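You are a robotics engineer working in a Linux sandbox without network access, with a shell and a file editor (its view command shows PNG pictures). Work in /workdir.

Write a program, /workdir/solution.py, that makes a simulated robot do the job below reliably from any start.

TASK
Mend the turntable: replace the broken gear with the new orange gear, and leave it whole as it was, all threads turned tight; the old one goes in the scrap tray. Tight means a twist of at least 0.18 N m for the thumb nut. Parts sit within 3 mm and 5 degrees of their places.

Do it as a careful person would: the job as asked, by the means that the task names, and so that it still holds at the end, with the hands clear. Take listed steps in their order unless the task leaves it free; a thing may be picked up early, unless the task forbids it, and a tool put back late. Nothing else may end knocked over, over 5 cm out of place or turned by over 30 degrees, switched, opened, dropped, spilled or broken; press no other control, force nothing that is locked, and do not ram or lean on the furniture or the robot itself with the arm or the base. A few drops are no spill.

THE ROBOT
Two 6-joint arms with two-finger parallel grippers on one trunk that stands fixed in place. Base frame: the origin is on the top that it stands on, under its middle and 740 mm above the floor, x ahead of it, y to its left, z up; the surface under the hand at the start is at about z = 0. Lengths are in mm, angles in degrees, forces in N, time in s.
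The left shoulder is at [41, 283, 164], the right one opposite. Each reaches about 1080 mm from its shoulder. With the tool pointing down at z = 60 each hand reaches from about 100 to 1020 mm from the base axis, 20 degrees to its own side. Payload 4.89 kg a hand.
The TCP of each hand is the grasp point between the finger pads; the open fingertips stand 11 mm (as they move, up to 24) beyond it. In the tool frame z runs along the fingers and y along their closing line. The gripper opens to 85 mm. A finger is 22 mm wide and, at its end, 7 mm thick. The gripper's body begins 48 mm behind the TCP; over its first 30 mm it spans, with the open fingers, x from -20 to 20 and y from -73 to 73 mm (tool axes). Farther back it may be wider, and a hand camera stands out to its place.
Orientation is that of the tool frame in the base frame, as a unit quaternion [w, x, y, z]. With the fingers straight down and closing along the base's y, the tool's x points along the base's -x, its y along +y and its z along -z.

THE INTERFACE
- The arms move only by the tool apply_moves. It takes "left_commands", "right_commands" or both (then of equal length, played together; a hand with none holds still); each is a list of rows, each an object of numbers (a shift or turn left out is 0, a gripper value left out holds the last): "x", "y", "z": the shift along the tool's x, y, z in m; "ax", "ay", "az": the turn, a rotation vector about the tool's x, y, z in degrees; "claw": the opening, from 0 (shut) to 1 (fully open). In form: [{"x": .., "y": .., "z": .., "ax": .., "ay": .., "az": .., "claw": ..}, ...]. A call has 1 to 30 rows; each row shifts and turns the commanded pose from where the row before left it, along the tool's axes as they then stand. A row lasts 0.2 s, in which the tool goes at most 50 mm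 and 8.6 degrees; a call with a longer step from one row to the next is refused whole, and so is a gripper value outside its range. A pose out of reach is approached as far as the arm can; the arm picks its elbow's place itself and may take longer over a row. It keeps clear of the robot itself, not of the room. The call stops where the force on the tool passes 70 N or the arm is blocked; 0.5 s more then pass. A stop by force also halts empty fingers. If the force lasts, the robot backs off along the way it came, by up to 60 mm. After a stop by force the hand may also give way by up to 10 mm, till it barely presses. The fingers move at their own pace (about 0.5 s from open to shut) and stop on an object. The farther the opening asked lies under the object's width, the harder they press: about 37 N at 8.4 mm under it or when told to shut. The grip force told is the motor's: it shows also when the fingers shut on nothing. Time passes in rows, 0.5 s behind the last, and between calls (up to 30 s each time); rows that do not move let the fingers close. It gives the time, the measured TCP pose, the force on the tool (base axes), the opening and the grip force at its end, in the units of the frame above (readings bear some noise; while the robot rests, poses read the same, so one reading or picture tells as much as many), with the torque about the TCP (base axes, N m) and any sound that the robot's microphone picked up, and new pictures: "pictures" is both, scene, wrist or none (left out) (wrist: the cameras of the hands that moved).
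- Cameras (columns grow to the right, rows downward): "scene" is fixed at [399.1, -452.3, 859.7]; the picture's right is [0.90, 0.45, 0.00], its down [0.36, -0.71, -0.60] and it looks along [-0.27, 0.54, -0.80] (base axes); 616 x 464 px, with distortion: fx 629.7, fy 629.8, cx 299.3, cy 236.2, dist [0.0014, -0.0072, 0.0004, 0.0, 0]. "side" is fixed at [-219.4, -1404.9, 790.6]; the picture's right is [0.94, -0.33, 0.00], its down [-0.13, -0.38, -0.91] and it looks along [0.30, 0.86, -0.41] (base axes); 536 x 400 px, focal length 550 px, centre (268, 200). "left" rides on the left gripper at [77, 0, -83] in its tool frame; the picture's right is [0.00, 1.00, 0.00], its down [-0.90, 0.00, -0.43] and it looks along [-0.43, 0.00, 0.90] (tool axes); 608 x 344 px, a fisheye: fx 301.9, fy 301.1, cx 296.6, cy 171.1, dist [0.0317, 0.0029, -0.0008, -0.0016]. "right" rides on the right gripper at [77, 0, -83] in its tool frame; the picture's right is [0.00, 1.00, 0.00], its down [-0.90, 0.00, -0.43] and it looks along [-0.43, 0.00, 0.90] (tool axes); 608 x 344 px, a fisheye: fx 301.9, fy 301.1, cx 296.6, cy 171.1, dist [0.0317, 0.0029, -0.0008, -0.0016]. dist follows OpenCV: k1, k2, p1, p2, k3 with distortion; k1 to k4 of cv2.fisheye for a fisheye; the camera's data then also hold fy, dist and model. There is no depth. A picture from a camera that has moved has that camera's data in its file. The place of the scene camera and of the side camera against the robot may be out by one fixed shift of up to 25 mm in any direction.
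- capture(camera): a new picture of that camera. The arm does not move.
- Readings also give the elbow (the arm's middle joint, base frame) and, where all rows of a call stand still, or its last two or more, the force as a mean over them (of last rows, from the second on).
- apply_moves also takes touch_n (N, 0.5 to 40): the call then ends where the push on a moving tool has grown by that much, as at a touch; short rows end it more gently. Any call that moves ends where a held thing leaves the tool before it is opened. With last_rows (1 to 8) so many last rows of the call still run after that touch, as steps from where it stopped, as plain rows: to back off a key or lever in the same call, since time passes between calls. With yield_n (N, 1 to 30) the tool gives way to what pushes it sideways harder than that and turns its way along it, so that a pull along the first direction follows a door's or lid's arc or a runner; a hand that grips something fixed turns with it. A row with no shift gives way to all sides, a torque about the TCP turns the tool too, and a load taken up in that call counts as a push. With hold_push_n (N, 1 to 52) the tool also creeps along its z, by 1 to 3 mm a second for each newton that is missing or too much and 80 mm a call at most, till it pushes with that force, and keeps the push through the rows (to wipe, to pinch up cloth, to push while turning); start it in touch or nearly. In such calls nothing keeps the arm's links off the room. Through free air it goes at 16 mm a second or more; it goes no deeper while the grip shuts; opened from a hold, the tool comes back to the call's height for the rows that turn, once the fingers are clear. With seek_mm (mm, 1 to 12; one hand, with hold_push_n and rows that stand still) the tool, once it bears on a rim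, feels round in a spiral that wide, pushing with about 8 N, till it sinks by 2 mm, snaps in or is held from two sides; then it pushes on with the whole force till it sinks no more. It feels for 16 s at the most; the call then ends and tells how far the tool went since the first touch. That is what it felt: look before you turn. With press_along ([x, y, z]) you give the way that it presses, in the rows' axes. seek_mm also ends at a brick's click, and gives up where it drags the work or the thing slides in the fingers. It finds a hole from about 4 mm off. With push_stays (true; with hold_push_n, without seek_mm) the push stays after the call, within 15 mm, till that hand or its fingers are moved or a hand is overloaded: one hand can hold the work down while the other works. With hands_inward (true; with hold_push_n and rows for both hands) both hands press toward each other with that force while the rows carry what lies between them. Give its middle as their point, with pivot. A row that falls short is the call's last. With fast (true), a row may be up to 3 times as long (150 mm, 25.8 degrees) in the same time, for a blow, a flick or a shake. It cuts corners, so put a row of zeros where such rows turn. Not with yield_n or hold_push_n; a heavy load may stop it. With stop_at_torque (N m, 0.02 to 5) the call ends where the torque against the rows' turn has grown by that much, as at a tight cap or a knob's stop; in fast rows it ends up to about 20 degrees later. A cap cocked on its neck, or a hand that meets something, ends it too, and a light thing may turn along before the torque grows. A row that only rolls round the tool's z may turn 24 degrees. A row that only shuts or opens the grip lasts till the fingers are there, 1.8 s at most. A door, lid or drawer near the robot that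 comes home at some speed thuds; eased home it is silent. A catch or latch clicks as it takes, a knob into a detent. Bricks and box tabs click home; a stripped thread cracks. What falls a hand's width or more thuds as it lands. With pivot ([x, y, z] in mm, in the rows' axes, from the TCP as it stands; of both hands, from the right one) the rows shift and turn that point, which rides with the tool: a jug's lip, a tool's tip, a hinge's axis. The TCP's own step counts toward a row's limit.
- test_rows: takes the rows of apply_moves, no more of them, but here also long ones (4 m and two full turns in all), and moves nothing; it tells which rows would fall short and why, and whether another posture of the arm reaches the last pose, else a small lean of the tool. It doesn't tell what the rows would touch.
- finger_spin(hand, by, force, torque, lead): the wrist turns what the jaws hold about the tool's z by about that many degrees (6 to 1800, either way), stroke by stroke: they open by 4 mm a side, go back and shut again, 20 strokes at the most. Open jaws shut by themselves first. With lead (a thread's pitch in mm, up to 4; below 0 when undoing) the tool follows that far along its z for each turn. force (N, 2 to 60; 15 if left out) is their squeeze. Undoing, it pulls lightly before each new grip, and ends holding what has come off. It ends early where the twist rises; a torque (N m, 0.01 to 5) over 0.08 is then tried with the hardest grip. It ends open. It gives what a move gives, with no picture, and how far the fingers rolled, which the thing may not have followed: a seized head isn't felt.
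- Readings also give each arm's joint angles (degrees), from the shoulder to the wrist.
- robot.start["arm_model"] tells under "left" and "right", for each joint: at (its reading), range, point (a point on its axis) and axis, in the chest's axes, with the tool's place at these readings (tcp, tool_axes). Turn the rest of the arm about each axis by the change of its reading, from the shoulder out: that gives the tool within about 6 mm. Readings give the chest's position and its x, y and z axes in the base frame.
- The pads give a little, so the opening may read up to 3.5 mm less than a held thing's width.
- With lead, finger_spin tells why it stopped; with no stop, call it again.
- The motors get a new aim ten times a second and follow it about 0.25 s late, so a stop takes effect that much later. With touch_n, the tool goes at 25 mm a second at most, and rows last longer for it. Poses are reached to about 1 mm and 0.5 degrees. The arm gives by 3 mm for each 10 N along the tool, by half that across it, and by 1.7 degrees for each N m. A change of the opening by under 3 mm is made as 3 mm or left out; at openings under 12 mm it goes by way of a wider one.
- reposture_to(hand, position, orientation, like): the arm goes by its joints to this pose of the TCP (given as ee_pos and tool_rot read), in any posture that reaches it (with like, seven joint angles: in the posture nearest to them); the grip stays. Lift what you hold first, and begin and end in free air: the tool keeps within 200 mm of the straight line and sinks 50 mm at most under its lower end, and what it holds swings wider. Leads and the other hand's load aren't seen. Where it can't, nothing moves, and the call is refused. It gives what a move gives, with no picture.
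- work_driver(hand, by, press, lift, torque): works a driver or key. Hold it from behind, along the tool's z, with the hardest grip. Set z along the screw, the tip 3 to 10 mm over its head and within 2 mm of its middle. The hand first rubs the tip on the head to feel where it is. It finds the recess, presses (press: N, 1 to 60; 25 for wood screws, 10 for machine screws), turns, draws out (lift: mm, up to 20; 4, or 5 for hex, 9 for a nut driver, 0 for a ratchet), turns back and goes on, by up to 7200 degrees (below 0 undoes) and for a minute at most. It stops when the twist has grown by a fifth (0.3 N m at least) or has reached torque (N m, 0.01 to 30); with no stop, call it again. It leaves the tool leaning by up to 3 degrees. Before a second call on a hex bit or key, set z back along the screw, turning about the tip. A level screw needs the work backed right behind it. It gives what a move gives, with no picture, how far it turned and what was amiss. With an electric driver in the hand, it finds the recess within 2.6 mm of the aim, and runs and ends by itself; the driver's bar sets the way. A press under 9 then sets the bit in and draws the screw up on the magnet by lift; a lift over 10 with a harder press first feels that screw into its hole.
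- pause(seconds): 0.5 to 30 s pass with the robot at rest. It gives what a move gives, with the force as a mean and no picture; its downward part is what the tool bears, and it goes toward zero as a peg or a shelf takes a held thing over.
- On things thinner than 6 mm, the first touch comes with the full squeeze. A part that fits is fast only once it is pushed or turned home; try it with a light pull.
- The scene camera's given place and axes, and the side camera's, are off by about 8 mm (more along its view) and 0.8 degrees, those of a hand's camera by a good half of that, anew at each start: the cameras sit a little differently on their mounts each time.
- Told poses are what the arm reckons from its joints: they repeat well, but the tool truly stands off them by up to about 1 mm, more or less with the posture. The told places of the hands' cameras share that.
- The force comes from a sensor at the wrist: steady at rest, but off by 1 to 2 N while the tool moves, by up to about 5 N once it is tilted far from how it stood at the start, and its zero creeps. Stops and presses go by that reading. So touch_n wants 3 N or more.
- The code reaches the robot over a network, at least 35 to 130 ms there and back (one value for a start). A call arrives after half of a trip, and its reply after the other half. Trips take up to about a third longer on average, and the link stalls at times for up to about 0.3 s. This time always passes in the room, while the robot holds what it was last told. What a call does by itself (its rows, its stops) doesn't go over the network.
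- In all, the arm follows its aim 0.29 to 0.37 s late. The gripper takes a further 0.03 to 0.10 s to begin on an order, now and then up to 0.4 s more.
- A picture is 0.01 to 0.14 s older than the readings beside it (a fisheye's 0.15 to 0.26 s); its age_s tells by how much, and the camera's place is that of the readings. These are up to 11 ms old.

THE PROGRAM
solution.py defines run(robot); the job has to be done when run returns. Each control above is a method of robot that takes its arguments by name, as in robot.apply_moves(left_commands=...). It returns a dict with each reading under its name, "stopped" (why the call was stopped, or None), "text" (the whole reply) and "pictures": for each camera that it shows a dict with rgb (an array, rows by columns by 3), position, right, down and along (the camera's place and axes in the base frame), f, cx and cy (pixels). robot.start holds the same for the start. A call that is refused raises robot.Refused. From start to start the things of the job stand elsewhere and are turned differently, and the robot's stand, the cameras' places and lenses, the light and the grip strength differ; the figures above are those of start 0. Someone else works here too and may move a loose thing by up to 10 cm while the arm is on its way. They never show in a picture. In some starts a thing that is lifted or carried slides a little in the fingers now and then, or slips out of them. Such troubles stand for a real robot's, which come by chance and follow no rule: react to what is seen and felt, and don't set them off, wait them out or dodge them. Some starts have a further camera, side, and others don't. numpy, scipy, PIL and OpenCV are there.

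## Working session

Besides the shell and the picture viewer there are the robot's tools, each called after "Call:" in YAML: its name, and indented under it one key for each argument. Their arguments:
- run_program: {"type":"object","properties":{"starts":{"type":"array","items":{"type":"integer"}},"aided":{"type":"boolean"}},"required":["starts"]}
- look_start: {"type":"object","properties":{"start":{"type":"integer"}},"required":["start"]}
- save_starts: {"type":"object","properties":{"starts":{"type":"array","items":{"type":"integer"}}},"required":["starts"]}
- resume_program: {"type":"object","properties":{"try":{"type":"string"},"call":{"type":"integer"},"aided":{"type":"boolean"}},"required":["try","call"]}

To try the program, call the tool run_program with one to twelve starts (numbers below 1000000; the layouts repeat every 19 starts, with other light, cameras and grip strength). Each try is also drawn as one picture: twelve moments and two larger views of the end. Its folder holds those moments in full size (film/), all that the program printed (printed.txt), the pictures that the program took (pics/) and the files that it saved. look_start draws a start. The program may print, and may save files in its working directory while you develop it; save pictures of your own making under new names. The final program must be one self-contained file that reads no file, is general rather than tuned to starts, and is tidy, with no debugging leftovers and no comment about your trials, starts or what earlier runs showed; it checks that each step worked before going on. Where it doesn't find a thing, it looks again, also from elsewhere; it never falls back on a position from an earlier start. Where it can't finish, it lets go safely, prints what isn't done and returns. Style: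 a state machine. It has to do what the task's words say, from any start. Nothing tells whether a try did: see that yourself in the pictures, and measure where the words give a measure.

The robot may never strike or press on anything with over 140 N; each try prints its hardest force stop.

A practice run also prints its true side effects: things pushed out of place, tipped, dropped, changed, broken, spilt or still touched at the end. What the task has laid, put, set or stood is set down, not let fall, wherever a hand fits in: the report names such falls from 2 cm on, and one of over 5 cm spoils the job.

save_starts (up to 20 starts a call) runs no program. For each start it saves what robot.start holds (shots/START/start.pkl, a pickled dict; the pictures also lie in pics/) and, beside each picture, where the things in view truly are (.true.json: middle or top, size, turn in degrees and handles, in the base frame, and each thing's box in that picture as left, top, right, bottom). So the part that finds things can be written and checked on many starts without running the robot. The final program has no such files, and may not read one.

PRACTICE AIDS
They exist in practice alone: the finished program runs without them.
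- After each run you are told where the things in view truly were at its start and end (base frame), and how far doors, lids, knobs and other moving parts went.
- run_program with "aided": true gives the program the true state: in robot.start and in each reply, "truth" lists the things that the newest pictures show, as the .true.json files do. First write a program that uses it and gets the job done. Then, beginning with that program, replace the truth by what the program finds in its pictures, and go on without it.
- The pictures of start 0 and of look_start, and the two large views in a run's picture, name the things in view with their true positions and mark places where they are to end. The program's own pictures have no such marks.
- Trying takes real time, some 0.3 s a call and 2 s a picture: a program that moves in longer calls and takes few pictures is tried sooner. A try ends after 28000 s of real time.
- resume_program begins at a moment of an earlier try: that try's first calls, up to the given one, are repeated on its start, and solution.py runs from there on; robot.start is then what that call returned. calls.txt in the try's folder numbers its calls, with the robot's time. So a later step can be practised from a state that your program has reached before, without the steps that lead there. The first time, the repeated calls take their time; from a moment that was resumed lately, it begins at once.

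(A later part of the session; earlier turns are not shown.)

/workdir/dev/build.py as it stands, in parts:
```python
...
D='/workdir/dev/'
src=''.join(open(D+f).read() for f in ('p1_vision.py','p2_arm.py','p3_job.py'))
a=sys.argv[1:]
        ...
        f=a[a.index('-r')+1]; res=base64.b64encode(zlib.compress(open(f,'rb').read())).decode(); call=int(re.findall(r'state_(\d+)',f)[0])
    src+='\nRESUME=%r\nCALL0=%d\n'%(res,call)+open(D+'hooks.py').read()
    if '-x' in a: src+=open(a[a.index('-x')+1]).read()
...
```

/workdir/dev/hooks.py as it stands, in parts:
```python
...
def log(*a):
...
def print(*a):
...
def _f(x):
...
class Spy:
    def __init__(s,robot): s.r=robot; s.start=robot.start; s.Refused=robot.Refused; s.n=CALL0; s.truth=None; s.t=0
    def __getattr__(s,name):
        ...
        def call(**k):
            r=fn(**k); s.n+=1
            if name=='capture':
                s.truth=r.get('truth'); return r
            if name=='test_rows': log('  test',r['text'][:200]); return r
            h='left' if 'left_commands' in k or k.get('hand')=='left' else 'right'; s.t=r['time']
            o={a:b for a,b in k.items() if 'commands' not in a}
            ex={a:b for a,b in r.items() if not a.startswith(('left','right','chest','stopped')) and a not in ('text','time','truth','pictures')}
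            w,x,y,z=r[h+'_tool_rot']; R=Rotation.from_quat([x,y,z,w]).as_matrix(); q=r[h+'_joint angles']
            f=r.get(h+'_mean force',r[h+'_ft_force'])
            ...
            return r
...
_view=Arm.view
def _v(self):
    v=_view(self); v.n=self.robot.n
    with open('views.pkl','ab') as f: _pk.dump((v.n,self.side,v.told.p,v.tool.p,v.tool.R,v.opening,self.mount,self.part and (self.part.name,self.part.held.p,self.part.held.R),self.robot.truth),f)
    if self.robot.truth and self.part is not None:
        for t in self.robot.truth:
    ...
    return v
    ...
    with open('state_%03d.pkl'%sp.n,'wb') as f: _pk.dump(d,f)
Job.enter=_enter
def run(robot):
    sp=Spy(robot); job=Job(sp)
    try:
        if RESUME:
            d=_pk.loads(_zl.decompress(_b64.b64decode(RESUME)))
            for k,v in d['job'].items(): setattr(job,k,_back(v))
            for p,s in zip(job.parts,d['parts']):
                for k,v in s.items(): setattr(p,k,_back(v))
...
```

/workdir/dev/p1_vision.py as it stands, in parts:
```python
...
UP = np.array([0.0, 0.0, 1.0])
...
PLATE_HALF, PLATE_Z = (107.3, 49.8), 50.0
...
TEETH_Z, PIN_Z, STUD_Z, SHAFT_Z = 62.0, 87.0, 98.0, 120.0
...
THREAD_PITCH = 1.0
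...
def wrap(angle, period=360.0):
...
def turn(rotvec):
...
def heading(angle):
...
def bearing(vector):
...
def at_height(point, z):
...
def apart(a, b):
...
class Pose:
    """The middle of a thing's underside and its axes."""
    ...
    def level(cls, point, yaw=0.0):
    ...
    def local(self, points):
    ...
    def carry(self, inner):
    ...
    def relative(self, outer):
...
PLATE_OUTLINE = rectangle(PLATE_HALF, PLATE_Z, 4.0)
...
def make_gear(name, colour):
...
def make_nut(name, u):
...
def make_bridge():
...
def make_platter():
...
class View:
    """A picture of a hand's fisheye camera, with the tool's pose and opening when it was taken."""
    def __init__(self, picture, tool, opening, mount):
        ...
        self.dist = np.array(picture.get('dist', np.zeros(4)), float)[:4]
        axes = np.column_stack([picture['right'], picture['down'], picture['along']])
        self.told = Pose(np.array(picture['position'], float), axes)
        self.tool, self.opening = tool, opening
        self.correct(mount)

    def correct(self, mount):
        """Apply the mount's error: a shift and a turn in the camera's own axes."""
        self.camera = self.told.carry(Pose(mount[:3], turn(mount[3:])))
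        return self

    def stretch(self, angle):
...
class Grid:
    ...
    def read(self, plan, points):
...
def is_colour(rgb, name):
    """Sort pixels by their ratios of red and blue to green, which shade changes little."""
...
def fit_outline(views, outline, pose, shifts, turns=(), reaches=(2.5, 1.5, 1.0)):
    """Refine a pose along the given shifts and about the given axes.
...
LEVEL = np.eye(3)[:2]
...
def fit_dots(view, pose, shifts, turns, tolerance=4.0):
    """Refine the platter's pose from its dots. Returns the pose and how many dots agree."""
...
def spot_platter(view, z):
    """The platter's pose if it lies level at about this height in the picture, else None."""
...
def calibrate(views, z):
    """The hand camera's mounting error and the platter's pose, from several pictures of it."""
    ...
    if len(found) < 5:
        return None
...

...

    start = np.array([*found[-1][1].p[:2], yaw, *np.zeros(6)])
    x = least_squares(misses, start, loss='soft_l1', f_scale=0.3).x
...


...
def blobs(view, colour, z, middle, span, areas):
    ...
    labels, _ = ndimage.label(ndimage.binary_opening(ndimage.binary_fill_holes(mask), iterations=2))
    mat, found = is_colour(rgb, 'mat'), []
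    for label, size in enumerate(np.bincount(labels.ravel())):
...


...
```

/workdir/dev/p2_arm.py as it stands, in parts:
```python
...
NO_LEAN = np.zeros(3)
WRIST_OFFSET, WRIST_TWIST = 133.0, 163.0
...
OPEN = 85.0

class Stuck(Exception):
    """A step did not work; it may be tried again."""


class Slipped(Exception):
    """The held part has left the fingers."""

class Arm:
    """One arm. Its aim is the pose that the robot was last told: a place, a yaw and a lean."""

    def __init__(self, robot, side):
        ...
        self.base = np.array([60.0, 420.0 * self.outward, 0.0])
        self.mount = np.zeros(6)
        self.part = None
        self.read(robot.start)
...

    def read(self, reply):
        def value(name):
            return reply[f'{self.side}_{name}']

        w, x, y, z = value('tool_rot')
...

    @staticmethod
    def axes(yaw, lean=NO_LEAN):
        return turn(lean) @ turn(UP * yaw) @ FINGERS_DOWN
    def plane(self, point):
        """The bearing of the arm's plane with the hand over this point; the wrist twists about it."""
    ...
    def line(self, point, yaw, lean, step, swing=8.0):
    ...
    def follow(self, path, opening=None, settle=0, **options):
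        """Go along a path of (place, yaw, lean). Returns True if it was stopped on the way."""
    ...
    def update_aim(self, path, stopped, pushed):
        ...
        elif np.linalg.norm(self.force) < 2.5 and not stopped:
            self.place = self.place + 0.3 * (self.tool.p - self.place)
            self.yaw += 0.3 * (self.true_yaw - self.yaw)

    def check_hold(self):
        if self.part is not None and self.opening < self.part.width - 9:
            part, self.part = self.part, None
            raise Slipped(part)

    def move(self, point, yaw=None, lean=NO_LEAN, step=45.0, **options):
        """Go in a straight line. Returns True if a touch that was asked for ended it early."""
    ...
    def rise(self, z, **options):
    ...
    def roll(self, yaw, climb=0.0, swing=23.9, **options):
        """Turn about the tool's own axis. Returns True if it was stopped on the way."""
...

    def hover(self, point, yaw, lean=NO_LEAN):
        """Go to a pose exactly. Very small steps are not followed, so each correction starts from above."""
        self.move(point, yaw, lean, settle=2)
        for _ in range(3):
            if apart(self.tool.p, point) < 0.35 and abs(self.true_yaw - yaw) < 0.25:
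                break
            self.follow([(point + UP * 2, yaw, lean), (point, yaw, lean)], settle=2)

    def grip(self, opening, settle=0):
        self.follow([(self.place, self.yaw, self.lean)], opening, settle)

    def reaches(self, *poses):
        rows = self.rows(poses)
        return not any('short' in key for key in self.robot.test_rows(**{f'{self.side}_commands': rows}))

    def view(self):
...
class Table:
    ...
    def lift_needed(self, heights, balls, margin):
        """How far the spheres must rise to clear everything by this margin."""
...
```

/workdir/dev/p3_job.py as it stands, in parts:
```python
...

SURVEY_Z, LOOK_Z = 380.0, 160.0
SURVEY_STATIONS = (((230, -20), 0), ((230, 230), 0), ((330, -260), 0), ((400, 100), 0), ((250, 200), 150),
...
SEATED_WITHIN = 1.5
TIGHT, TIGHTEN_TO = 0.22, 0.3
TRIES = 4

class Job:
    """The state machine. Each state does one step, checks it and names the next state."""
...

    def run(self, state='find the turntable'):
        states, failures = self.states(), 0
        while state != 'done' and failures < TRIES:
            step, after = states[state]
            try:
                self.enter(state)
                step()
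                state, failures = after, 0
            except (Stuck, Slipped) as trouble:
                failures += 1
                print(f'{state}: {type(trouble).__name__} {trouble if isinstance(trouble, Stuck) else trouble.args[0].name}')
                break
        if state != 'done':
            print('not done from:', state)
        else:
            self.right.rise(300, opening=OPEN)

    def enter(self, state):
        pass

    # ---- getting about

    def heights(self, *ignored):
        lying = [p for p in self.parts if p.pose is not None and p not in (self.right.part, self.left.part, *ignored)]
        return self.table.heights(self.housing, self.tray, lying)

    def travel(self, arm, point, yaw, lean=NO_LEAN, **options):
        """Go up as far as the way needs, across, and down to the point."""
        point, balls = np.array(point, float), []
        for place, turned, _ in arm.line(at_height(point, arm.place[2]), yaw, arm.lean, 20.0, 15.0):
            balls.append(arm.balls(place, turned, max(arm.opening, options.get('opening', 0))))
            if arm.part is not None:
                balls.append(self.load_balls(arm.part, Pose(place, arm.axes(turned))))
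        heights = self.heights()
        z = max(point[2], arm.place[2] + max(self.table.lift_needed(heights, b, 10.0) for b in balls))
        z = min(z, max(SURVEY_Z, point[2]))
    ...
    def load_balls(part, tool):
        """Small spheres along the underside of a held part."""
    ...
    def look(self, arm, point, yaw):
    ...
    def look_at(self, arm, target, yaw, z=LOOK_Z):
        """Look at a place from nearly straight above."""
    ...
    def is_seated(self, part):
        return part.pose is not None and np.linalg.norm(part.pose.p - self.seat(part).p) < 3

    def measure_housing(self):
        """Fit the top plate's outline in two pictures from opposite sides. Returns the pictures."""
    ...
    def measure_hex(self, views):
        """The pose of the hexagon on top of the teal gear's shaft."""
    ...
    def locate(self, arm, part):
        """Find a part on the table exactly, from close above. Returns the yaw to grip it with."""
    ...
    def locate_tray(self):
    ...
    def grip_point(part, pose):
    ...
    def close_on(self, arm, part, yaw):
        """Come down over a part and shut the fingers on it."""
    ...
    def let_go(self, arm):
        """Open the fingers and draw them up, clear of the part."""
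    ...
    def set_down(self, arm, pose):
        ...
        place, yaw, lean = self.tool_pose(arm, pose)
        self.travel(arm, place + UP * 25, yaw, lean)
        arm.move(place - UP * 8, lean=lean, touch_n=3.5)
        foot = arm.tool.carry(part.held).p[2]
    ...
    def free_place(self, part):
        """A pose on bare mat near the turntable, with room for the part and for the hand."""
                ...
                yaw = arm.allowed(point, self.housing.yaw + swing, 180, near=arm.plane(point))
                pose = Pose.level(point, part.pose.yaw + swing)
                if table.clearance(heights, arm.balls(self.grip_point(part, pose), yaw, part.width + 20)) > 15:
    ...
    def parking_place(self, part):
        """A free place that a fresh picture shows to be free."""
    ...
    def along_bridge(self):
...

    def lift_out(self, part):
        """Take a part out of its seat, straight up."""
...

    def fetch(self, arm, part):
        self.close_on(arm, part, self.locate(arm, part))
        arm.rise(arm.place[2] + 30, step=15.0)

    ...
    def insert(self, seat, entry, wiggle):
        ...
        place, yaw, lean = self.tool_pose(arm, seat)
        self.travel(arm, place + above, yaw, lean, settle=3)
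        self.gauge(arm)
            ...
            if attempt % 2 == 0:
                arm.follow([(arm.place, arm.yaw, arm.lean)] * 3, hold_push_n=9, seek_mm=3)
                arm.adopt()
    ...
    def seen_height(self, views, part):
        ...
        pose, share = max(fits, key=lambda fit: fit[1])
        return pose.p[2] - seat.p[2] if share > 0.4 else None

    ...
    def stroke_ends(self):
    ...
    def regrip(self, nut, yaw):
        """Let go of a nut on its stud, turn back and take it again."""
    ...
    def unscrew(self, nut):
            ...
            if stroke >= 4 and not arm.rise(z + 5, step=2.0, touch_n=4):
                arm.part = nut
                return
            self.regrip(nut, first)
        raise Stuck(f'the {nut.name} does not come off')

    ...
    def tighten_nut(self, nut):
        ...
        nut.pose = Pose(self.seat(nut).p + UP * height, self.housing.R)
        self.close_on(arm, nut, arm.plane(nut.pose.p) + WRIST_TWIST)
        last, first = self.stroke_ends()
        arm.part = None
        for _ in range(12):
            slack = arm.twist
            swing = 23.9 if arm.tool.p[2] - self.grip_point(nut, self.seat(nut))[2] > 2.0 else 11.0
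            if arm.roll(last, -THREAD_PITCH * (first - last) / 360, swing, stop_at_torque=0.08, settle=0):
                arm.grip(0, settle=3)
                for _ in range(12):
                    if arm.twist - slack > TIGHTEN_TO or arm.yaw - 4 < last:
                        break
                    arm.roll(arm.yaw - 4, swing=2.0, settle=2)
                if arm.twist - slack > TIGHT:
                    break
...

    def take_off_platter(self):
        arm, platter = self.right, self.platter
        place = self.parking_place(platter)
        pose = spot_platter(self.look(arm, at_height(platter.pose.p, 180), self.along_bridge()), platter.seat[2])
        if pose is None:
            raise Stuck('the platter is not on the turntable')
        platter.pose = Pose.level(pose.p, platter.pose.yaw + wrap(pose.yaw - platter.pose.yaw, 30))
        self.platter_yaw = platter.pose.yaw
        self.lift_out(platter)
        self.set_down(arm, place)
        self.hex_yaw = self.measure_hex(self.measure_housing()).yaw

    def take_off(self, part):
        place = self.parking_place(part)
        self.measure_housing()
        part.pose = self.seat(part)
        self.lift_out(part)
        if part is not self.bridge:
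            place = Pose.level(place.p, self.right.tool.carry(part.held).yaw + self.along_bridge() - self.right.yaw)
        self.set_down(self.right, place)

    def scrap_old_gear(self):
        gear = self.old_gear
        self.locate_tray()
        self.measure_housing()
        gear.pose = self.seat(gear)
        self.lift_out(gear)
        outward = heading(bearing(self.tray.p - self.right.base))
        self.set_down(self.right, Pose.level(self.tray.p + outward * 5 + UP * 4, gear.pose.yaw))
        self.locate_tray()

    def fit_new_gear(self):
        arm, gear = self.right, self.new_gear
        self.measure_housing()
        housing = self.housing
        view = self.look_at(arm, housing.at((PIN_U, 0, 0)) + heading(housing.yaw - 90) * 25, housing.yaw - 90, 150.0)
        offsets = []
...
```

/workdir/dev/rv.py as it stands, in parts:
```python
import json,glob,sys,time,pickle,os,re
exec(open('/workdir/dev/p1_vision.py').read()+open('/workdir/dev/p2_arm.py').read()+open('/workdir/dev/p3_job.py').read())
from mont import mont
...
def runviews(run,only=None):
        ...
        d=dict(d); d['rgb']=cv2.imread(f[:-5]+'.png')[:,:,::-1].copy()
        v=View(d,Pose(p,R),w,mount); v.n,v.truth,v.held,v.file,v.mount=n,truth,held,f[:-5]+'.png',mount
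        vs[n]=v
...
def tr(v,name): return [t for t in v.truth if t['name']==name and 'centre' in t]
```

View /workdir/pics/v.png

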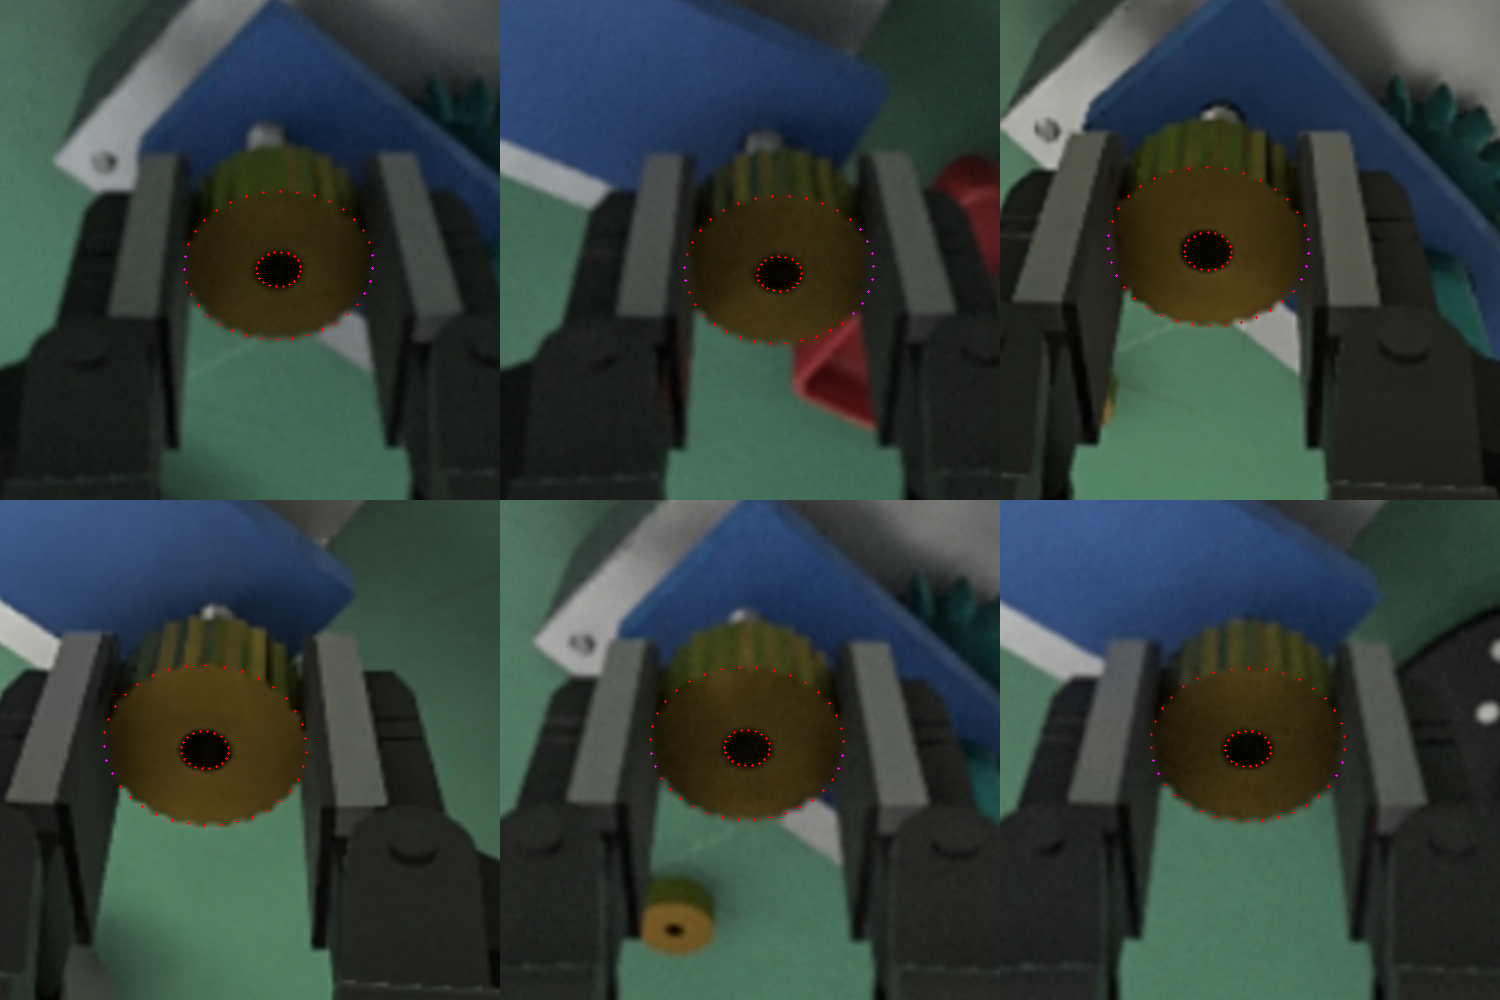

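```bash
cd /workdir/dev && cat > c4.py <<'EOF'
from rv import *
np.set_printoptions(precision=2,suppress=True,linewidth=150)
for run in ('007_start0','007_start3'):
    vs=runviews(run)
    for n,v in list(vs.items())[:22]:
        rel=v.tool.relative(v.told)
        print(run,n,v.tool.p,'yaw %.0f'%(bearing(v.tool.R[:,1])-90),rel.p,Rotation.from_matrix(rel.R).as_rotvec(degrees=True))
EOF
python3 c4.py
```

```text
007_start0 5 [229.6 -20.9 380.1] yaw 0 [ 76.    -1.07 -84.2 ] [-20.02 -19.95  88.32]
007_start0 8 [219.5  39.4 190.2] yaw -80 [ 75.41   0.85 -84.48] [-20.   -19.97  88.38]
007_start0 11 [240.1 -30.5 175.2] yaw 0 [ 76.17  -1.35 -84.55] [-20.04 -19.93  88.36]
007_start0 13 [240.4 109.4 174.7] yaw 0 [ 76.17  -1.55 -84.55] [-20.05 -19.97  88.34]
007_start0 15 [269.6  39.7 175.1] yaw 90 [ 77.74  -1.1  -84.63] [-19.92 -19.9   88.25]
007_start0 18 [170.2  19.3 259.6] yaw 90 [ 77.84  -0.8  -84.63] [-19.92 -19.95  88.28]
007_start0 21 [219.9  39.8 175.4] yaw -180 [ 77.34   0.85 -84.66] [-20.   -19.88  88.38]
007_start0 24 [229.9 -20.  380.5] yaw 0 [ 76.24  -1.05 -84.46] [-20.05 -19.93  88.36]
007_start0 26 [229.8 230.2 380. ] yaw -0 [ 76.03  -1.31 -84.56] [-20.03 -19.9   88.33]
007_start0 28 [ 330.8 -258.8  380.3] yaw 0 [ 76.37  -1.04 -84.34] [-20.09 -19.95  88.34]
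007_start0 30 [400.3 100.9 380.3] yaw 0 [ 76.    -1.04 -84.5 ] [-20.01 -19.92  88.35]
007_start0 33 [ 388.7 -255.1  239.8] yaw 0 [ 76.37  -1.05 -84.65] [-20.03 -19.95  88.42]
007_start0 36 [220.3  38.  180.5] yaw -270 [ 78.08  -0.76 -84.31] [-20.01 -20.    88.37]
007_start0 51 [260.4  -1.7 172. ] yaw 0 [ 76.23  -0.99 -84.26] [-20.   -20.06  88.35]
007_start0 53 [180.9  -1.5 171.8] yaw -180 [ 77.43   0.83 -84.76] [-20.   -19.89  88.37]
007_start0 56 [387.6 -51.9 239.6] yaw -0 [ 76.37  -1.08 -84.55] [-20.01 -20.01  88.32]
007_start0 59 [260.7  -2.  172.3] yaw -0 [ 75.97  -1.08 -84.45] [-20.05 -20.06  88.3 ]
007_start0 61 [180.2  -1.9 171.5] yaw -180 [ 77.87   0.96 -84.34] [-20.   -20.03  88.33]
007_start0 105 [ 388.3 -124.4  240.4] yaw 0 [ 76.17  -0.91 -84.45] [-20.   -20.01  88.37]
007_start0 108 [260.5  -1.3 171.8] yaw 0 [ 76.27  -1.11 -84.25] [-20.04 -20.03  88.33]
007_start0 110 [180.9  -1.  171.8] yaw -180 [ 77.81   1.01 -84.4 ] [-19.99 -19.91  88.35]
007_start0 154 [231.1 272.  240.8] yaw 0 [ 76.34  -1.06 -84.3 ] [-20.02 -20.03  88.36]
007_start3 5 [230.3 -20.  380.2] yaw 0 [ 77.7   0.2 -84.3] [-19.95 -19.98  88.33]
007_start3 8 [210.6 186.  190.1] yaw -80 [ 77.44  -1.25 -84.18] [-20.1  -19.98  88.32]
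007_start3 11 [230.5 115.1 175.3] yaw 0 [ 77.9    0.47 -84.1 ] [-19.9  -19.97  88.34]
007_start3 13 [230.5 255.7 174.9] yaw 0 [ 78.     0.37 -84.5 ] [-19.91 -19.97  88.32]
007_start3 15 [259.8 185.7 175.5] yaw 90 [ 76.7    0.95 -84.1 ] [-20.11 -19.88  88.29]
007_start3 18 [160.4 165.1 259.6] yaw 90 [ 76.7    0.74 -84.3 ] [-20.08 -19.91  88.3 ]
007_start3 21 [210.6 184.9 174.8] yaw -180 [ 75.9   -0.05 -84.2 ] [-20.03 -20.    88.39]
007_start3 24 [230.1 -19.9 380. ] yaw 0 [ 78.1   0.4 -84.3] [-19.96 -20.03  88.32]
007_start3 26 [230.2 230.4 379.5] yaw 0 [ 78.    0.2 -83.8] [-19.98 -20.02  88.31]
007_start3 28 [ 328.6 -259.2  379.7] yaw 0 [ 77.9   0.5 -84.2] [-19.96 -19.97  88.31]
007_start3 30 [399.5 100.7 379.5] yaw 0 [ 77.8   0.2 -84.2] [-19.96 -19.99  88.31]
007_start3 33 [ 507.1 -112.4  240.7] yaw 0 [ 77.8   0.  -83.9] [-19.96 -19.99  88.29]
007_start3 36 [219.  190.6 179.8] yaw 90 [ 76.48   1.1  -83.91] [-20.   -19.98  88.28]
007_start3 54 [179.1 150.8 172. ] yaw -180 [ 75.97  -0.22 -84.15] [-20.08 -19.96  88.34]
007_start3 56 [258.9 150.9 172. ] yaw 0 [ 78.04   0.2  -83.89] [-20.01 -19.99  88.34]
007_start3 59 [171.8 -86.9 240. ] yaw -0 [ 78.04   0.14 -83.99] [-19.97 -19.97  88.36]
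007_start3 61 [124.1 200.2 240.2] yaw -0 [ 77.84   0.04 -84.29] [-19.95 -19.96  88.36]
007_start3 64 [258.6 150.  172.3] yaw -0 [ 77.94   0.14 -84.09] [-19.97 -19.98  88.36]
007_start3 66 [178.6 149.2 172.6] yaw -180 [ 76.14  -0.5  -84.  ] [-20.04 -20.01  88.3 ]
007_start3 113 [124.2 236.  239.9] yaw -0 [ 77.6   -0.06 -84.1 ] [-19.92 -19.96  88.29]
007_start3 116 [258.5 150.  172.5] yaw 0 [ 77.87   0.26 -84.05] [-20.02 -19.99  88.37]
007_start3 118 [179.4 150.1 172.1] yaw -180 [ 75.63  -0.23 -84.25] [-20.01 -19.95  88.42]
```

```bash
cd /workdir/dev
python3 - <<'EOF'
import re
def sub(f,a,b,n=1):
    s=open(f).read(); assert s.count(a)>=1,(f,a); open(f,'w').write(s.replace(a,b) if n==0 else s.replace(a,b,n))
sub('p1_vision.py','''        axes = np.column_stack([picture['right'], picture['down'], picture['along']])
        self.told = Pose(np.array(picture['position'], float), axes)
        self.tool, self.opening = tool, opening
        self.correct(mount)

    def correct(self, mount):
        """Apply the mount's error: a shift and a turn in the camera's own axes."""
        self.camera = self.told.carry(Pose(mount[:3], turn(mount[3:])))
        return self
''','''        self.told = Pose(tool.p, np.column_stack([picture['right'], picture['down'], picture['along']]))
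        self.tool, self.opening = tool, opening
        self.correct(np.append(self.told.local(picture['position']), np.zeros(3)) if mount is None else mount)

    def correct(self, mount):
        """Set the camera's place from the TCP and its turn from the told axes, both in those axes."""
        self.mount, self.camera = mount, self.told.carry(Pose(mount[:3], turn(mount[3:])))
        return self
''')
sub('p1_vision.py','yaw, *np.zeros(6)])','yaw, *views[0].mount])')
sub('p2_arm.py','self.mount = np.zeros(6)\n        self.part = None','self.mount = self.part = None')
sub('hooks.py','''    v=_view(self); v.n=self.robot.n''','''    v=_view(self); v.n=self.robot.n; self.robot.arms[self.side]=self''')
sub('hooks.py','v.told.p,v.tool.p','self.robot.campos,v.tool.p')
sub('hooks.py',"s.truth=r.get('truth'); return r","s.truth=r.get('truth'); s.campos=r['pictures'][k['camera']]['position']; return r")
sub('hooks.py',"s.truth=None; s.t=0","s.truth=None; s.t=0; s.arms={}")
sub('hooks.py',"""            return r
        return call""","""            a=s.arms.get(h)
            if a is not None and a.part is not None and r.get('truth'):
                p=np.array(r[h+'_ee_pos']); c=[t for t in r['truth'] if 'centre' in t and t['name']==TRUE[a.part.name]]
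                if c:
                    t=min(c,key=lambda t:np.linalg.norm(np.array(t['centre'])-p))
                    log('     inhand',a.part.name,_f((np.array(t['centre'])-p)@R),'dyaw %.0f'%wrap(t['yaw']-bearing(R[:,1])+90),'tilt',t['tilt'])
            return r
        return call
TRUE={'platter':'dotted platter','bridge':'blue bridge','near nut':'thumb nut','far nut':'thumb nut','broken gear':'broken gear','new gear':'orange gear'}""")
s=open('rv.py').read().replace("        v=View(d,Pose(p,R),w,mount); v.n,v.truth,v.held,v.file,v.mount=n,truth,held,f[:-5]+'.png',mount","        if mount is not None and np.linalg.norm(mount[:3])<40: mount=None\n        v=View(d,Pose(p,R),w,mount); v.n,v.truth,v.held,v.file=n,truth,held,f[:-5]+'.png'")
open('rv.py','w').write(s)
EOF
cat > c5.py <<'EOF'
from rv import *
np.set_printoptions(precision=2,suppress=True,linewidth=170)
for run in ('007_start0','007_start3','007_start10'):
    vs=runviews(run); L=list(vs.values())
    mount,pl=calibrate(L[:7],107); print(run,mount,pl.p,tr(L[1],'dotted platter')[0]['centre'])
    for v in L: v.correct(mount)
    for n,v in vs.items():
        if v.held:
            name=v.held[0]; part={'platter':make_platter(),'bridge':make_bridge(),'new gear':make_gear(name,'orange')}.get(name) or make_nut(name,0)
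            pose=v.tool.carry(Pose(*v.held[1:]))
            if name=='platter': q,s=fit_dots(v,pose,LEVEL,UP)
            else: q,s=fit_outline([v],part.outline,pose,LEVEL,UP if name=='bridge' else ())
            print('  ',n,name,'seen',v.tool.local(q.p),round(s,2))
    # plate and nut heights from pairs
    pairs=[(a,b) for a,b in zip(L,L[1:]) if abs(a.tool.p[2]-172)<1.5 and abs(b.tool.p[2]-172)<1.5 and b.n-a.n==2]
    for a,b in pairs[:2]+pairs[-1:]:
        t=tr(a,'turntable housing')[0]; h=Pose.level(at_height(t['centre'],0),t['yaw']+180)
        h,s=fit_outline([a,b],PLATE_OUTLINE,h,LEVEL,UP); h3,s3=fit_outline([a,b],PLATE_OUTLINE,h,np.eye(3),np.eye(3))
        one=[fit_outline([v],PLATE_OUTLINE,h,LEVEL,UP)[0].p-h.p for v in (a,b)]
        out=[]
        for part in (make_nut('a',-90),make_nut('b',90),make_bridge()):
            seat=h.carry(Pose.level(part.seat)); q,s2=fit_outline([a,b],part.outline,seat,np.eye(3),UP if part.name=='bridge' else ()); out.append((h.R.T@(q.p-seat.p),round(s2,2)))
        print('   plate',h.p,round(s,2),t['centre'],'3d',h3.p-h.p,round(h3.tilt,2),round(s3,2),'single',*one,'\n       ',out)
EOF
python3 c5.py
```

```text
007_start0 [  -4.55  -30.24 -110.75    0.34    0.35    0.19] [219.34  39.4  107.  ] [220.0, 40.0, 120.0]
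   223 new gear seen [-1.83 -0.19 38.2 ] 0.92
   249 bridge seen [-0.84 -0.15 24.5 ] 0.83
   279 far nut seen [-1.54 -0.23 26.4 ] 0.9
   353 near nut seen [-1.76 -0.14 25.79] 0.89
   429 platter seen [-1.45 -0.19 31.69] 18
   plate [219.56  -0.64   0.  ] 0.83 [220.0, 0.0, 49.0] 3d [ 0.23 -0.08 -0.03] 0.38 0.84 single [0.06 0.1  0.  ] [-0.08 -0.45  0.  ] 
        [(array([-0.08,  0.06,  0.08]), np.float64(0.97)), (array([-0.06,  0.06, -0.26]), np.float64(0.93)), (array([-0.42,  0.05, -0.77]), np.float64(0.49))]
   plate [219.34  -0.6    0.  ] 0.82 [220.0, 0.0, 49.0] 3d [ 0.04  0.03 -0.13] 0.09 0.81 single [0.07 0.1  0.  ] [-0.13 -0.56  0.  ] 
        [(array([-0.02,  0.12,  0.19]), np.float64(0.96)), (array([-0.15,  0.11, -0.19]), np.float64(0.92)), (array([-0.74,  0.05, -0.51]), np.float64(0.45))]
   plate [221.19  -5.2    0.  ] 0.83 [222.0, -4.0, 49.0] 3d [-0.04  0.12  0.26] 0.1 0.8 single [-0.11 -0.2   0.  ] [0.17 0.42 0.  ] 
        [(array([ 0.36, -0.01,  0.13]), np.float64(0.94)), (array([ 0.08, -0.  ,  0.09]), np.float64(0.99)), (array([-0.31,  0.11, -0.57]), np.float64(0.51))]
007_start3 [   5.49  -28.42 -103.8    -0.37    0.01    0.  ] [219.76 189.72 107.  ] [220.0, 190.0, 120.0]
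   229 new gear seen [-0.07  0.07 38.6 ] 0.92
   257 bridge seen [-0.48 -0.03 24.7 ] 0.78
   286 far nut seen [-0.83  0.06 26.5 ] 0.79
   361 near nut seen [-0.05 -0.21 25.8 ] 0.92
   433 platter seen [ 0.23 -0.04 32.  ] 17
   plate [219.96 149.58   0.  ] 0.86 [220.0, 150.0, 49.0] 3d [-0.09 -0.   -0.13] 0.16 0.86 single [-0.22  0.02  0.  ] [0.09 0.   0.  ] 
        [(array([-0.01,  0.06,  0.34]), np.float64(0.96)), (array([ 0.3 ,  0.09, -0.18]), np.float64(0.97)), (array([-0.45,  0.06, -0.24]), np.float64(0.49))]
   plate [219.72 149.6    0.  ] 0.82 [220.0, 150.0, 49.0] 3d [-0.01  0.01  0.02] 0.07 0.81 single [0.1  0.13 0.  ] [-0.2 -0.2  0. ] 
        [(array([-0.15, -0.04, -0.05]), np.float64(0.98)), (array([ 0.34,  0.01, -0.25]), np.float64(0.98)), (array([-0.57,  0.01, -0.08]), np.float64(0.45))]
   plate [216.92 145.73   0.  ] 0.81 [217.0, 146.0, 49.0] 3d [ 0.07 -0.04 -0.24] 0.15 0.83 single [-0.28  0.07  0.  ] [ 0.07 -0.03  0.  ] 
        [(array([-0.03, -0.01,  0.24]), np.float64(0.96)), (array([ 0.17,  0.14, -0.06]), np.float64(0.97)), (array([-0.18,  0.12, -0.34]), np.float64(0.44))]
007_start10 [  -0.25  -29.62 -109.22   -0.23    0.31   -0.53] [320.5  239.69 107.  ] [320.0, 240.0, 120.0]
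   224 new gear seen [ 0.13 -0.   38.8 ] 0.96
   251 bridge seen [-0.42  0.02 24.5 ] 0.81
   282 far nut seen [ 0.4  0.1 26.3] 0.9
   361 near nut seen [ 0.68  0.23 25.7 ] 0.9
   433 platter seen [-0.17 -0.02 31.9 ] 17
   plate [320.49 199.55   0.  ] 0.86 [320.0, 200.0, 49.0] 3d [ 0.07  0.02 -0.15] 0.2 0.87 single [0.05 0.03 0.  ] [-0.06 -0.03  0.  ] 
        [(array([0.02, 0.11, 0.16]), np.float64(0.99)), (array([ 0.11,  0.03, -0.19]), np.float64(0.99)), (array([-0.57,  0.04, -0.68]), np.float64(0.43))]
   plate [320.51 199.6    0.  ] 0.87 [320.0, 200.0, 49.0] 3d [ 0.01  0.01 -0.1 ] 0.06 0.87 single [-0.03 -0.02  0.  ] [0.04 0.04 0.  ] 
        [(array([-0.17,  0.11, -0.11]), np.float64(0.99)), (array([ 0.25,  0.01, -0.2 ]), np.float64(1.0)), (array([-0.81,  0.04, -0.82]), np.float64(0.45))]
   plate [321.11 198.47   0.  ] 0.86 [320.0, 199.0, 49.0] 3d [-0.    0.06 -0.27] 0.12 0.86 single [ 0.06 -0.1   0.  ] [-0.05  0.09  0.  ] 
        [(array([-0.29,  0.09, -0.42]), np.float64(0.98)), (array([ 0.27,  0.03, -0.49]), np.float64(1.0)), (array([-0.87,  0.04, -0.98]), np.float64(0.44))]
```

```bash
cd /workdir/dev && python3 - <<'EOF'
def sub(f,a,b):
    s=open(f).read(); assert s.count(a)==1,(f,s.count(a),a); open(f,'w').write(s.replace(a,b))
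def between(f,a,b,new):
    s=open(f).read(); i=s.index(a); j=s.index(b,i); open(f,'w').write(s[:i]+new+s[j:])

# ---- vision
sub('p1_vision.py',"    mat, found = is_colour(rgb, 'mat'), []","    mat, found = is_colour(rgb, 'mat') | is_colour(rgb, 'red'), []")
# ---- arm
between('p2_arm.py','class Stuck','class Arm:','''class Stuck(Exception):
    """A step did not work; it may be tried again."""


''')
sub('p2_arm.py','self.mount = self.part = None','self.mount = self.part = self.dropped = None')
sub('p2_arm.py','''            part, self.part = self.part, None
            raise Slipped(part)
''','''            self.dropped, self.part = self.part, None
            self.dropped.pose = self.tool.carry(self.dropped.held)
            raise Stuck(f'the {self.dropped.name} slipped from the fingers')
''')
sub('p2_arm.py','''            self.place = self.place + 0.3 * (self.tool.p - self.place)
            self.yaw += 0.3 * (self.true_yaw - self.yaw)''','''            self.place = self.place + min(0.35 + np.linalg.norm(way) / 250, 0.9) * (self.tool.p - self.place)
            self.yaw += 0.3 * (self.true_yaw - self.yaw)''')
between('p2_arm.py','    def hover','    def grip','''    def hover(self, point, yaw, lean=NO_LEAN):
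        """Go to a pose exactly. Very small steps are not followed, so each correction starts from above."""
        for _ in range(3):
            self.follow([(point + UP * 2, yaw, lean), (point, yaw, lean)], settle=2)
            if apart(self.tool.p, point) < 0.45 and abs(self.true_yaw - yaw) < 0.3:
                break

    def mean_twist(self, readings=4):
        twists = []
        for _ in range(readings):
            self.read(self.robot.pause(seconds=0.5))
            twists.append(self.twist)
        return np.mean(twists)

''')
# ---- job
J='p3_job.py'
between(J,'    def run(self','    def enter','''    def run(self, state='find the turntable'):
        states, setbacks = self.states(), 0
        while state != 'done' and setbacks < TRIES:
            step, after = states[state]
            try:
                self.put_in_order()
                self.enter(state)
                step()
                state, setbacks = after, 0
            except Stuck as trouble:
                setbacks += 1
                print(f'{state}: {trouble}')
        if state != 'done':
            print('not done from:', state)
        else:
            self.right.rise(300, opening=OPEN)

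    def put_in_order(self):
        """After a setback: free the hand, and lay aside what it holds or has dropped."""
        arm = self.right
        if arm.part is not None:
            self.withdraw()
            self.set_down(arm, self.free_place(arm.part))
        elif arm.place[2] < LOOK_Z - 5 and arm.opening < 70:
            arm.grip(max(arm.opening + 14, 40.0))
            arm.rise(LOOK_Z)
        if arm.dropped is not None:
            self.recover(arm.dropped)
            arm.dropped = None

    def recover(self, part):
        part.pose = Pose.level(at_height(part.pose.p, 0), part.pose.yaw)
        self.locate(self.right, part)

''')
between(J,'    def travel','    @staticmethod\n    def load_balls','''    def floors(self, arm, way, opening):
        """The lowest heights at which the hand and its load clear everything along a level way."""
        heights, floors = self.heights(), []
        for place, yaw, _ in way:
            balls = arm.balls(at_height(place, 0), yaw, opening)
            if arm.part is not None:
                balls = np.vstack([balls, self.load_balls(arm.part, Pose(at_height(place, 0), arm.axes(yaw)))])
            floors.append(max(self.table.lift_needed(heights, balls, 10.0), CARRY_GAP - min(balls[:, 2] - balls[:, 3])))
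        return np.minimum(floors, SURVEY_Z)

    def travel(self, arm, point, yaw, **options):
        """With an empty hand, go up as far as the way needs, across, and down to the point."""
        way = arm.line(point, yaw, NO_LEAN, 20.0, 15.0)
        z = max(point[2], *self.floors(arm, way, max(arm.opening, options['opening'])))
        if z > arm.place[2] + 1:
            arm.rise(z)
        z = max(z, arm.place[2])
        if z > point[2] + 1:
            arm.move(at_height(point, z), yaw, opening=options['opening'])
        arm.move(point, yaw, **options)

    def carry(self, arm, point, yaw, lean, settle=0):
        """Carry a part to a point, all the way no higher than need be."""
        way = [(arm.place, arm.yaw, arm.lean)] + arm.line(at_height(point, arm.place[2]), yaw, lean, 25.0)
        floors = ndimage.maximum_filter1d(self.floors(arm, way, arm.opening), 3)
        floors[0], floors[-1] = max(floors[0], arm.place[2]), max(floors[-1], point[2])
        steps = np.arange(len(way))
        levels = np.max(floors - 35.0 * np.abs(steps[:, None] - steps), axis=1)
        if levels[0] > arm.place[2] + 1:
            arm.rise(levels[0])
        if arm.follow([(at_height(place, z), yaw, lean) for (place, yaw, lean), z in zip(way[1:], levels[1:])]):
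            raise Stuck(f'the {arm.part.name} met something on its way')
        arm.move(point, yaw, lean, settle=settle)

''')
sub(J,"SURVEY_Z, LOOK_Z = 380.0, 160.0","SURVEY_Z, LOOK_Z, CARRY_GAP = 380.0, 160.0, 32.0")
sub(J,"TIGHT, TIGHTEN_TO = 0.22, 0.3\nTRIES = 4","TIGHTEN_TO = 0.3\nTRIES = 6")
sub(J,"        self.travel(arm, place + UP * 25, yaw, lean)\n        arm.move(place - UP * 8, lean=lean, touch_n=3.5)","        self.carry(arm, place + UP * 25, yaw, lean)\n        arm.move(place - UP * 12, lean=lean, touch_n=3.5)")
sub(J,"        self.travel(arm, place + above, yaw, lean, settle=3)","        self.carry(arm, place + above, yaw, lean, settle=3)")
sub(J,'''        return part.pose is not None and np.linalg.norm(part.pose.p - self.seat(part).p) < 3''','''        return part.pose is not None and apart(part.pose.p, self.seat(part).p) < 3 and part.pose.p[2] > PLATE_Z - 3''')
sub(J,"pose = Pose.level(point, part.pose.yaw + swing)","pose = Pose.level(point, self.housing.yaw + swing)")
between(J,'    def lift_out','    def fetch','''    def withdraw(self):
        """Draw the held part straight up, off whatever it sits on in the turntable."""
        arm, part = self.right, self.right.part
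        foot = arm.tool.carry(part.held).p
        if apart(foot, self.seat(part).p) > 10:
            return
        free = {self.platter: SHAFT_Z, self.bridge: SHAFT_Z, self.old_gear: PIN_Z, self.new_gear: PIN_Z}
        top = arm.place[2] + free.get(part, STUD_Z) + 6 - foot[2]
        for _ in range(5):
            if top < arm.place[2] + 1 or not arm.rise(top, step=5.0, touch_n=10):
                return
            arm.move(at_height(arm.tool.p, arm.place[2] - 2))
        self.let_go(arm)
        raise Stuck(f'the {part.name} does not come off')

    def lift_out(self, part):
        if part in (self.near_nut, self.far_nut):
            self.unscrew(part)
        else:
            self.close_on(self.right, part, self.along_bridge())
        self.withdraw()

''')
sub(J,"        arm.rise(arm.place[2] + 30, step=15.0)","        arm.rise(arm.place[2] + CARRY_GAP, step=16.0)")
sub(J,"hold_push_n=9, seek_mm=3)","hold_push_n=9, seek_mm=1.5 + attempt / 2)")
sub(J,'''                arm.part = nut
                return
''','''                arm.part = nut
                arm.roll(self.along_bridge())
                return
''')
between(J,'        last, first = self.stroke_ends()\n        arm.part = None','        arm.part = nut\n        self.let_go','''        last, first = self.stroke_ends()
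        arm.part = None
        for _ in range(12):
            swing = 23.9 if arm.tool.p[2] - self.grip_point(nut, self.seat(nut))[2] > 2.0 else 11.0
            if arm.roll(last, -THREAD_PITCH * (first - last) / 360, swing, stop_at_torque=0.08):
                while arm.yaw - 4 > last and not (arm.twist - slack > TIGHTEN_TO - 0.06
                                                  and arm.mean_twist() - slack > TIGHTEN_TO):
                    arm.roll(arm.yaw - 4, swing=2.0, settle=2)
                if arm.yaw - 4 > last:
                    break
            self.regrip(nut, first)
''')
sub(J,"        self.close_on(arm, nut, arm.plane(nut.pose.p) + WRIST_TWIST)\n","        slack = arm.mean_twist()\n        self.close_on(arm, nut, arm.plane(nut.pose.p) + WRIST_TWIST)\n")
between(J,'    def take_off_platter','    def fit_new_gear','''    def take_off_platter(self):
        arm, platter = self.right, self.platter
        if self.is_seated(platter):
            place = self.parking_place(platter)
            pose = spot_platter(self.look(arm, at_height(platter.pose.p, 180), self.along_bridge()), platter.seat[2])
            if pose is None:
                raise Stuck('the platter is not on the turntable')
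            platter.pose = Pose.level(pose.p, platter.pose.yaw + wrap(pose.yaw - platter.pose.yaw, 30))
            self.platter_yaw = platter.pose.yaw
            self.lift_out(platter)
            self.set_down(arm, Pose.level(place.p, platter.pose.yaw))
        self.hex_yaw = self.measure_hex(self.measure_housing()).yaw

    def take_off(self, part):
        if not self.is_seated(part):
            return
        place = self.parking_place(part)
        self.measure_housing()
        self.lift_out(part)
        if part is not self.bridge:
            place = Pose.level(place.p, self.right.tool.carry(part.held).yaw)
        self.set_down(self.right, place)

    def scrap_old_gear(self):
        arm, gear = self.right, self.old_gear
        self.locate_tray()
        if self.is_seated(gear):
            self.measure_housing()
            self.lift_out(gear)
        else:
            self.fetch(arm, gear)
        outward = heading(bearing(self.tray.p - arm.base))
        self.set_down(arm, Pose.level(self.tray.p + outward * 5 + UP * 4, gear.pose.yaw))
        self.locate_tray()

''')
sub(J,"        return pose.p[2] - seat.p[2] if share > 0.4 else None","        return pose.p[2] - seat.p[2] if share > 0.33 else None")
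s=open('hooks.py').read()
s=s.replace("Job.enter=_enter","""Job.enter=_enter
_rec=Job.recover
def _recover(self,part):
    arm=self.right; log('DROP',part.name,_f(part.pose),'call',arm.robot.n); c=part.pose.p; part.pose=Pose.level(at_height(c,40),part.pose.yaw)
    for yaw in (0,90,180): v=self.look_at(arm,c,yaw,230.)
    log('DROPPED',[(t['name'],t['centre'],t['yaw'],t['tilt']) for t in (arm.robot.truth or []) if 'centre' in t and t['name']==TRUE[part.name]])
    _rec(self,part)
Job.recover=_recover""")
s=s.replace("'left' if 'left_commands' in k or k.get('hand')=='left' else 'right'","'left' if 'left_commands' in k or k.get('hand')=='left' else 'right'")
open('hooks.py','w').write(s)
EOF
python3 build.py && python3 -m pyflakes ../solution.py 2>/dev/null | head
```

```text
built 1433
```

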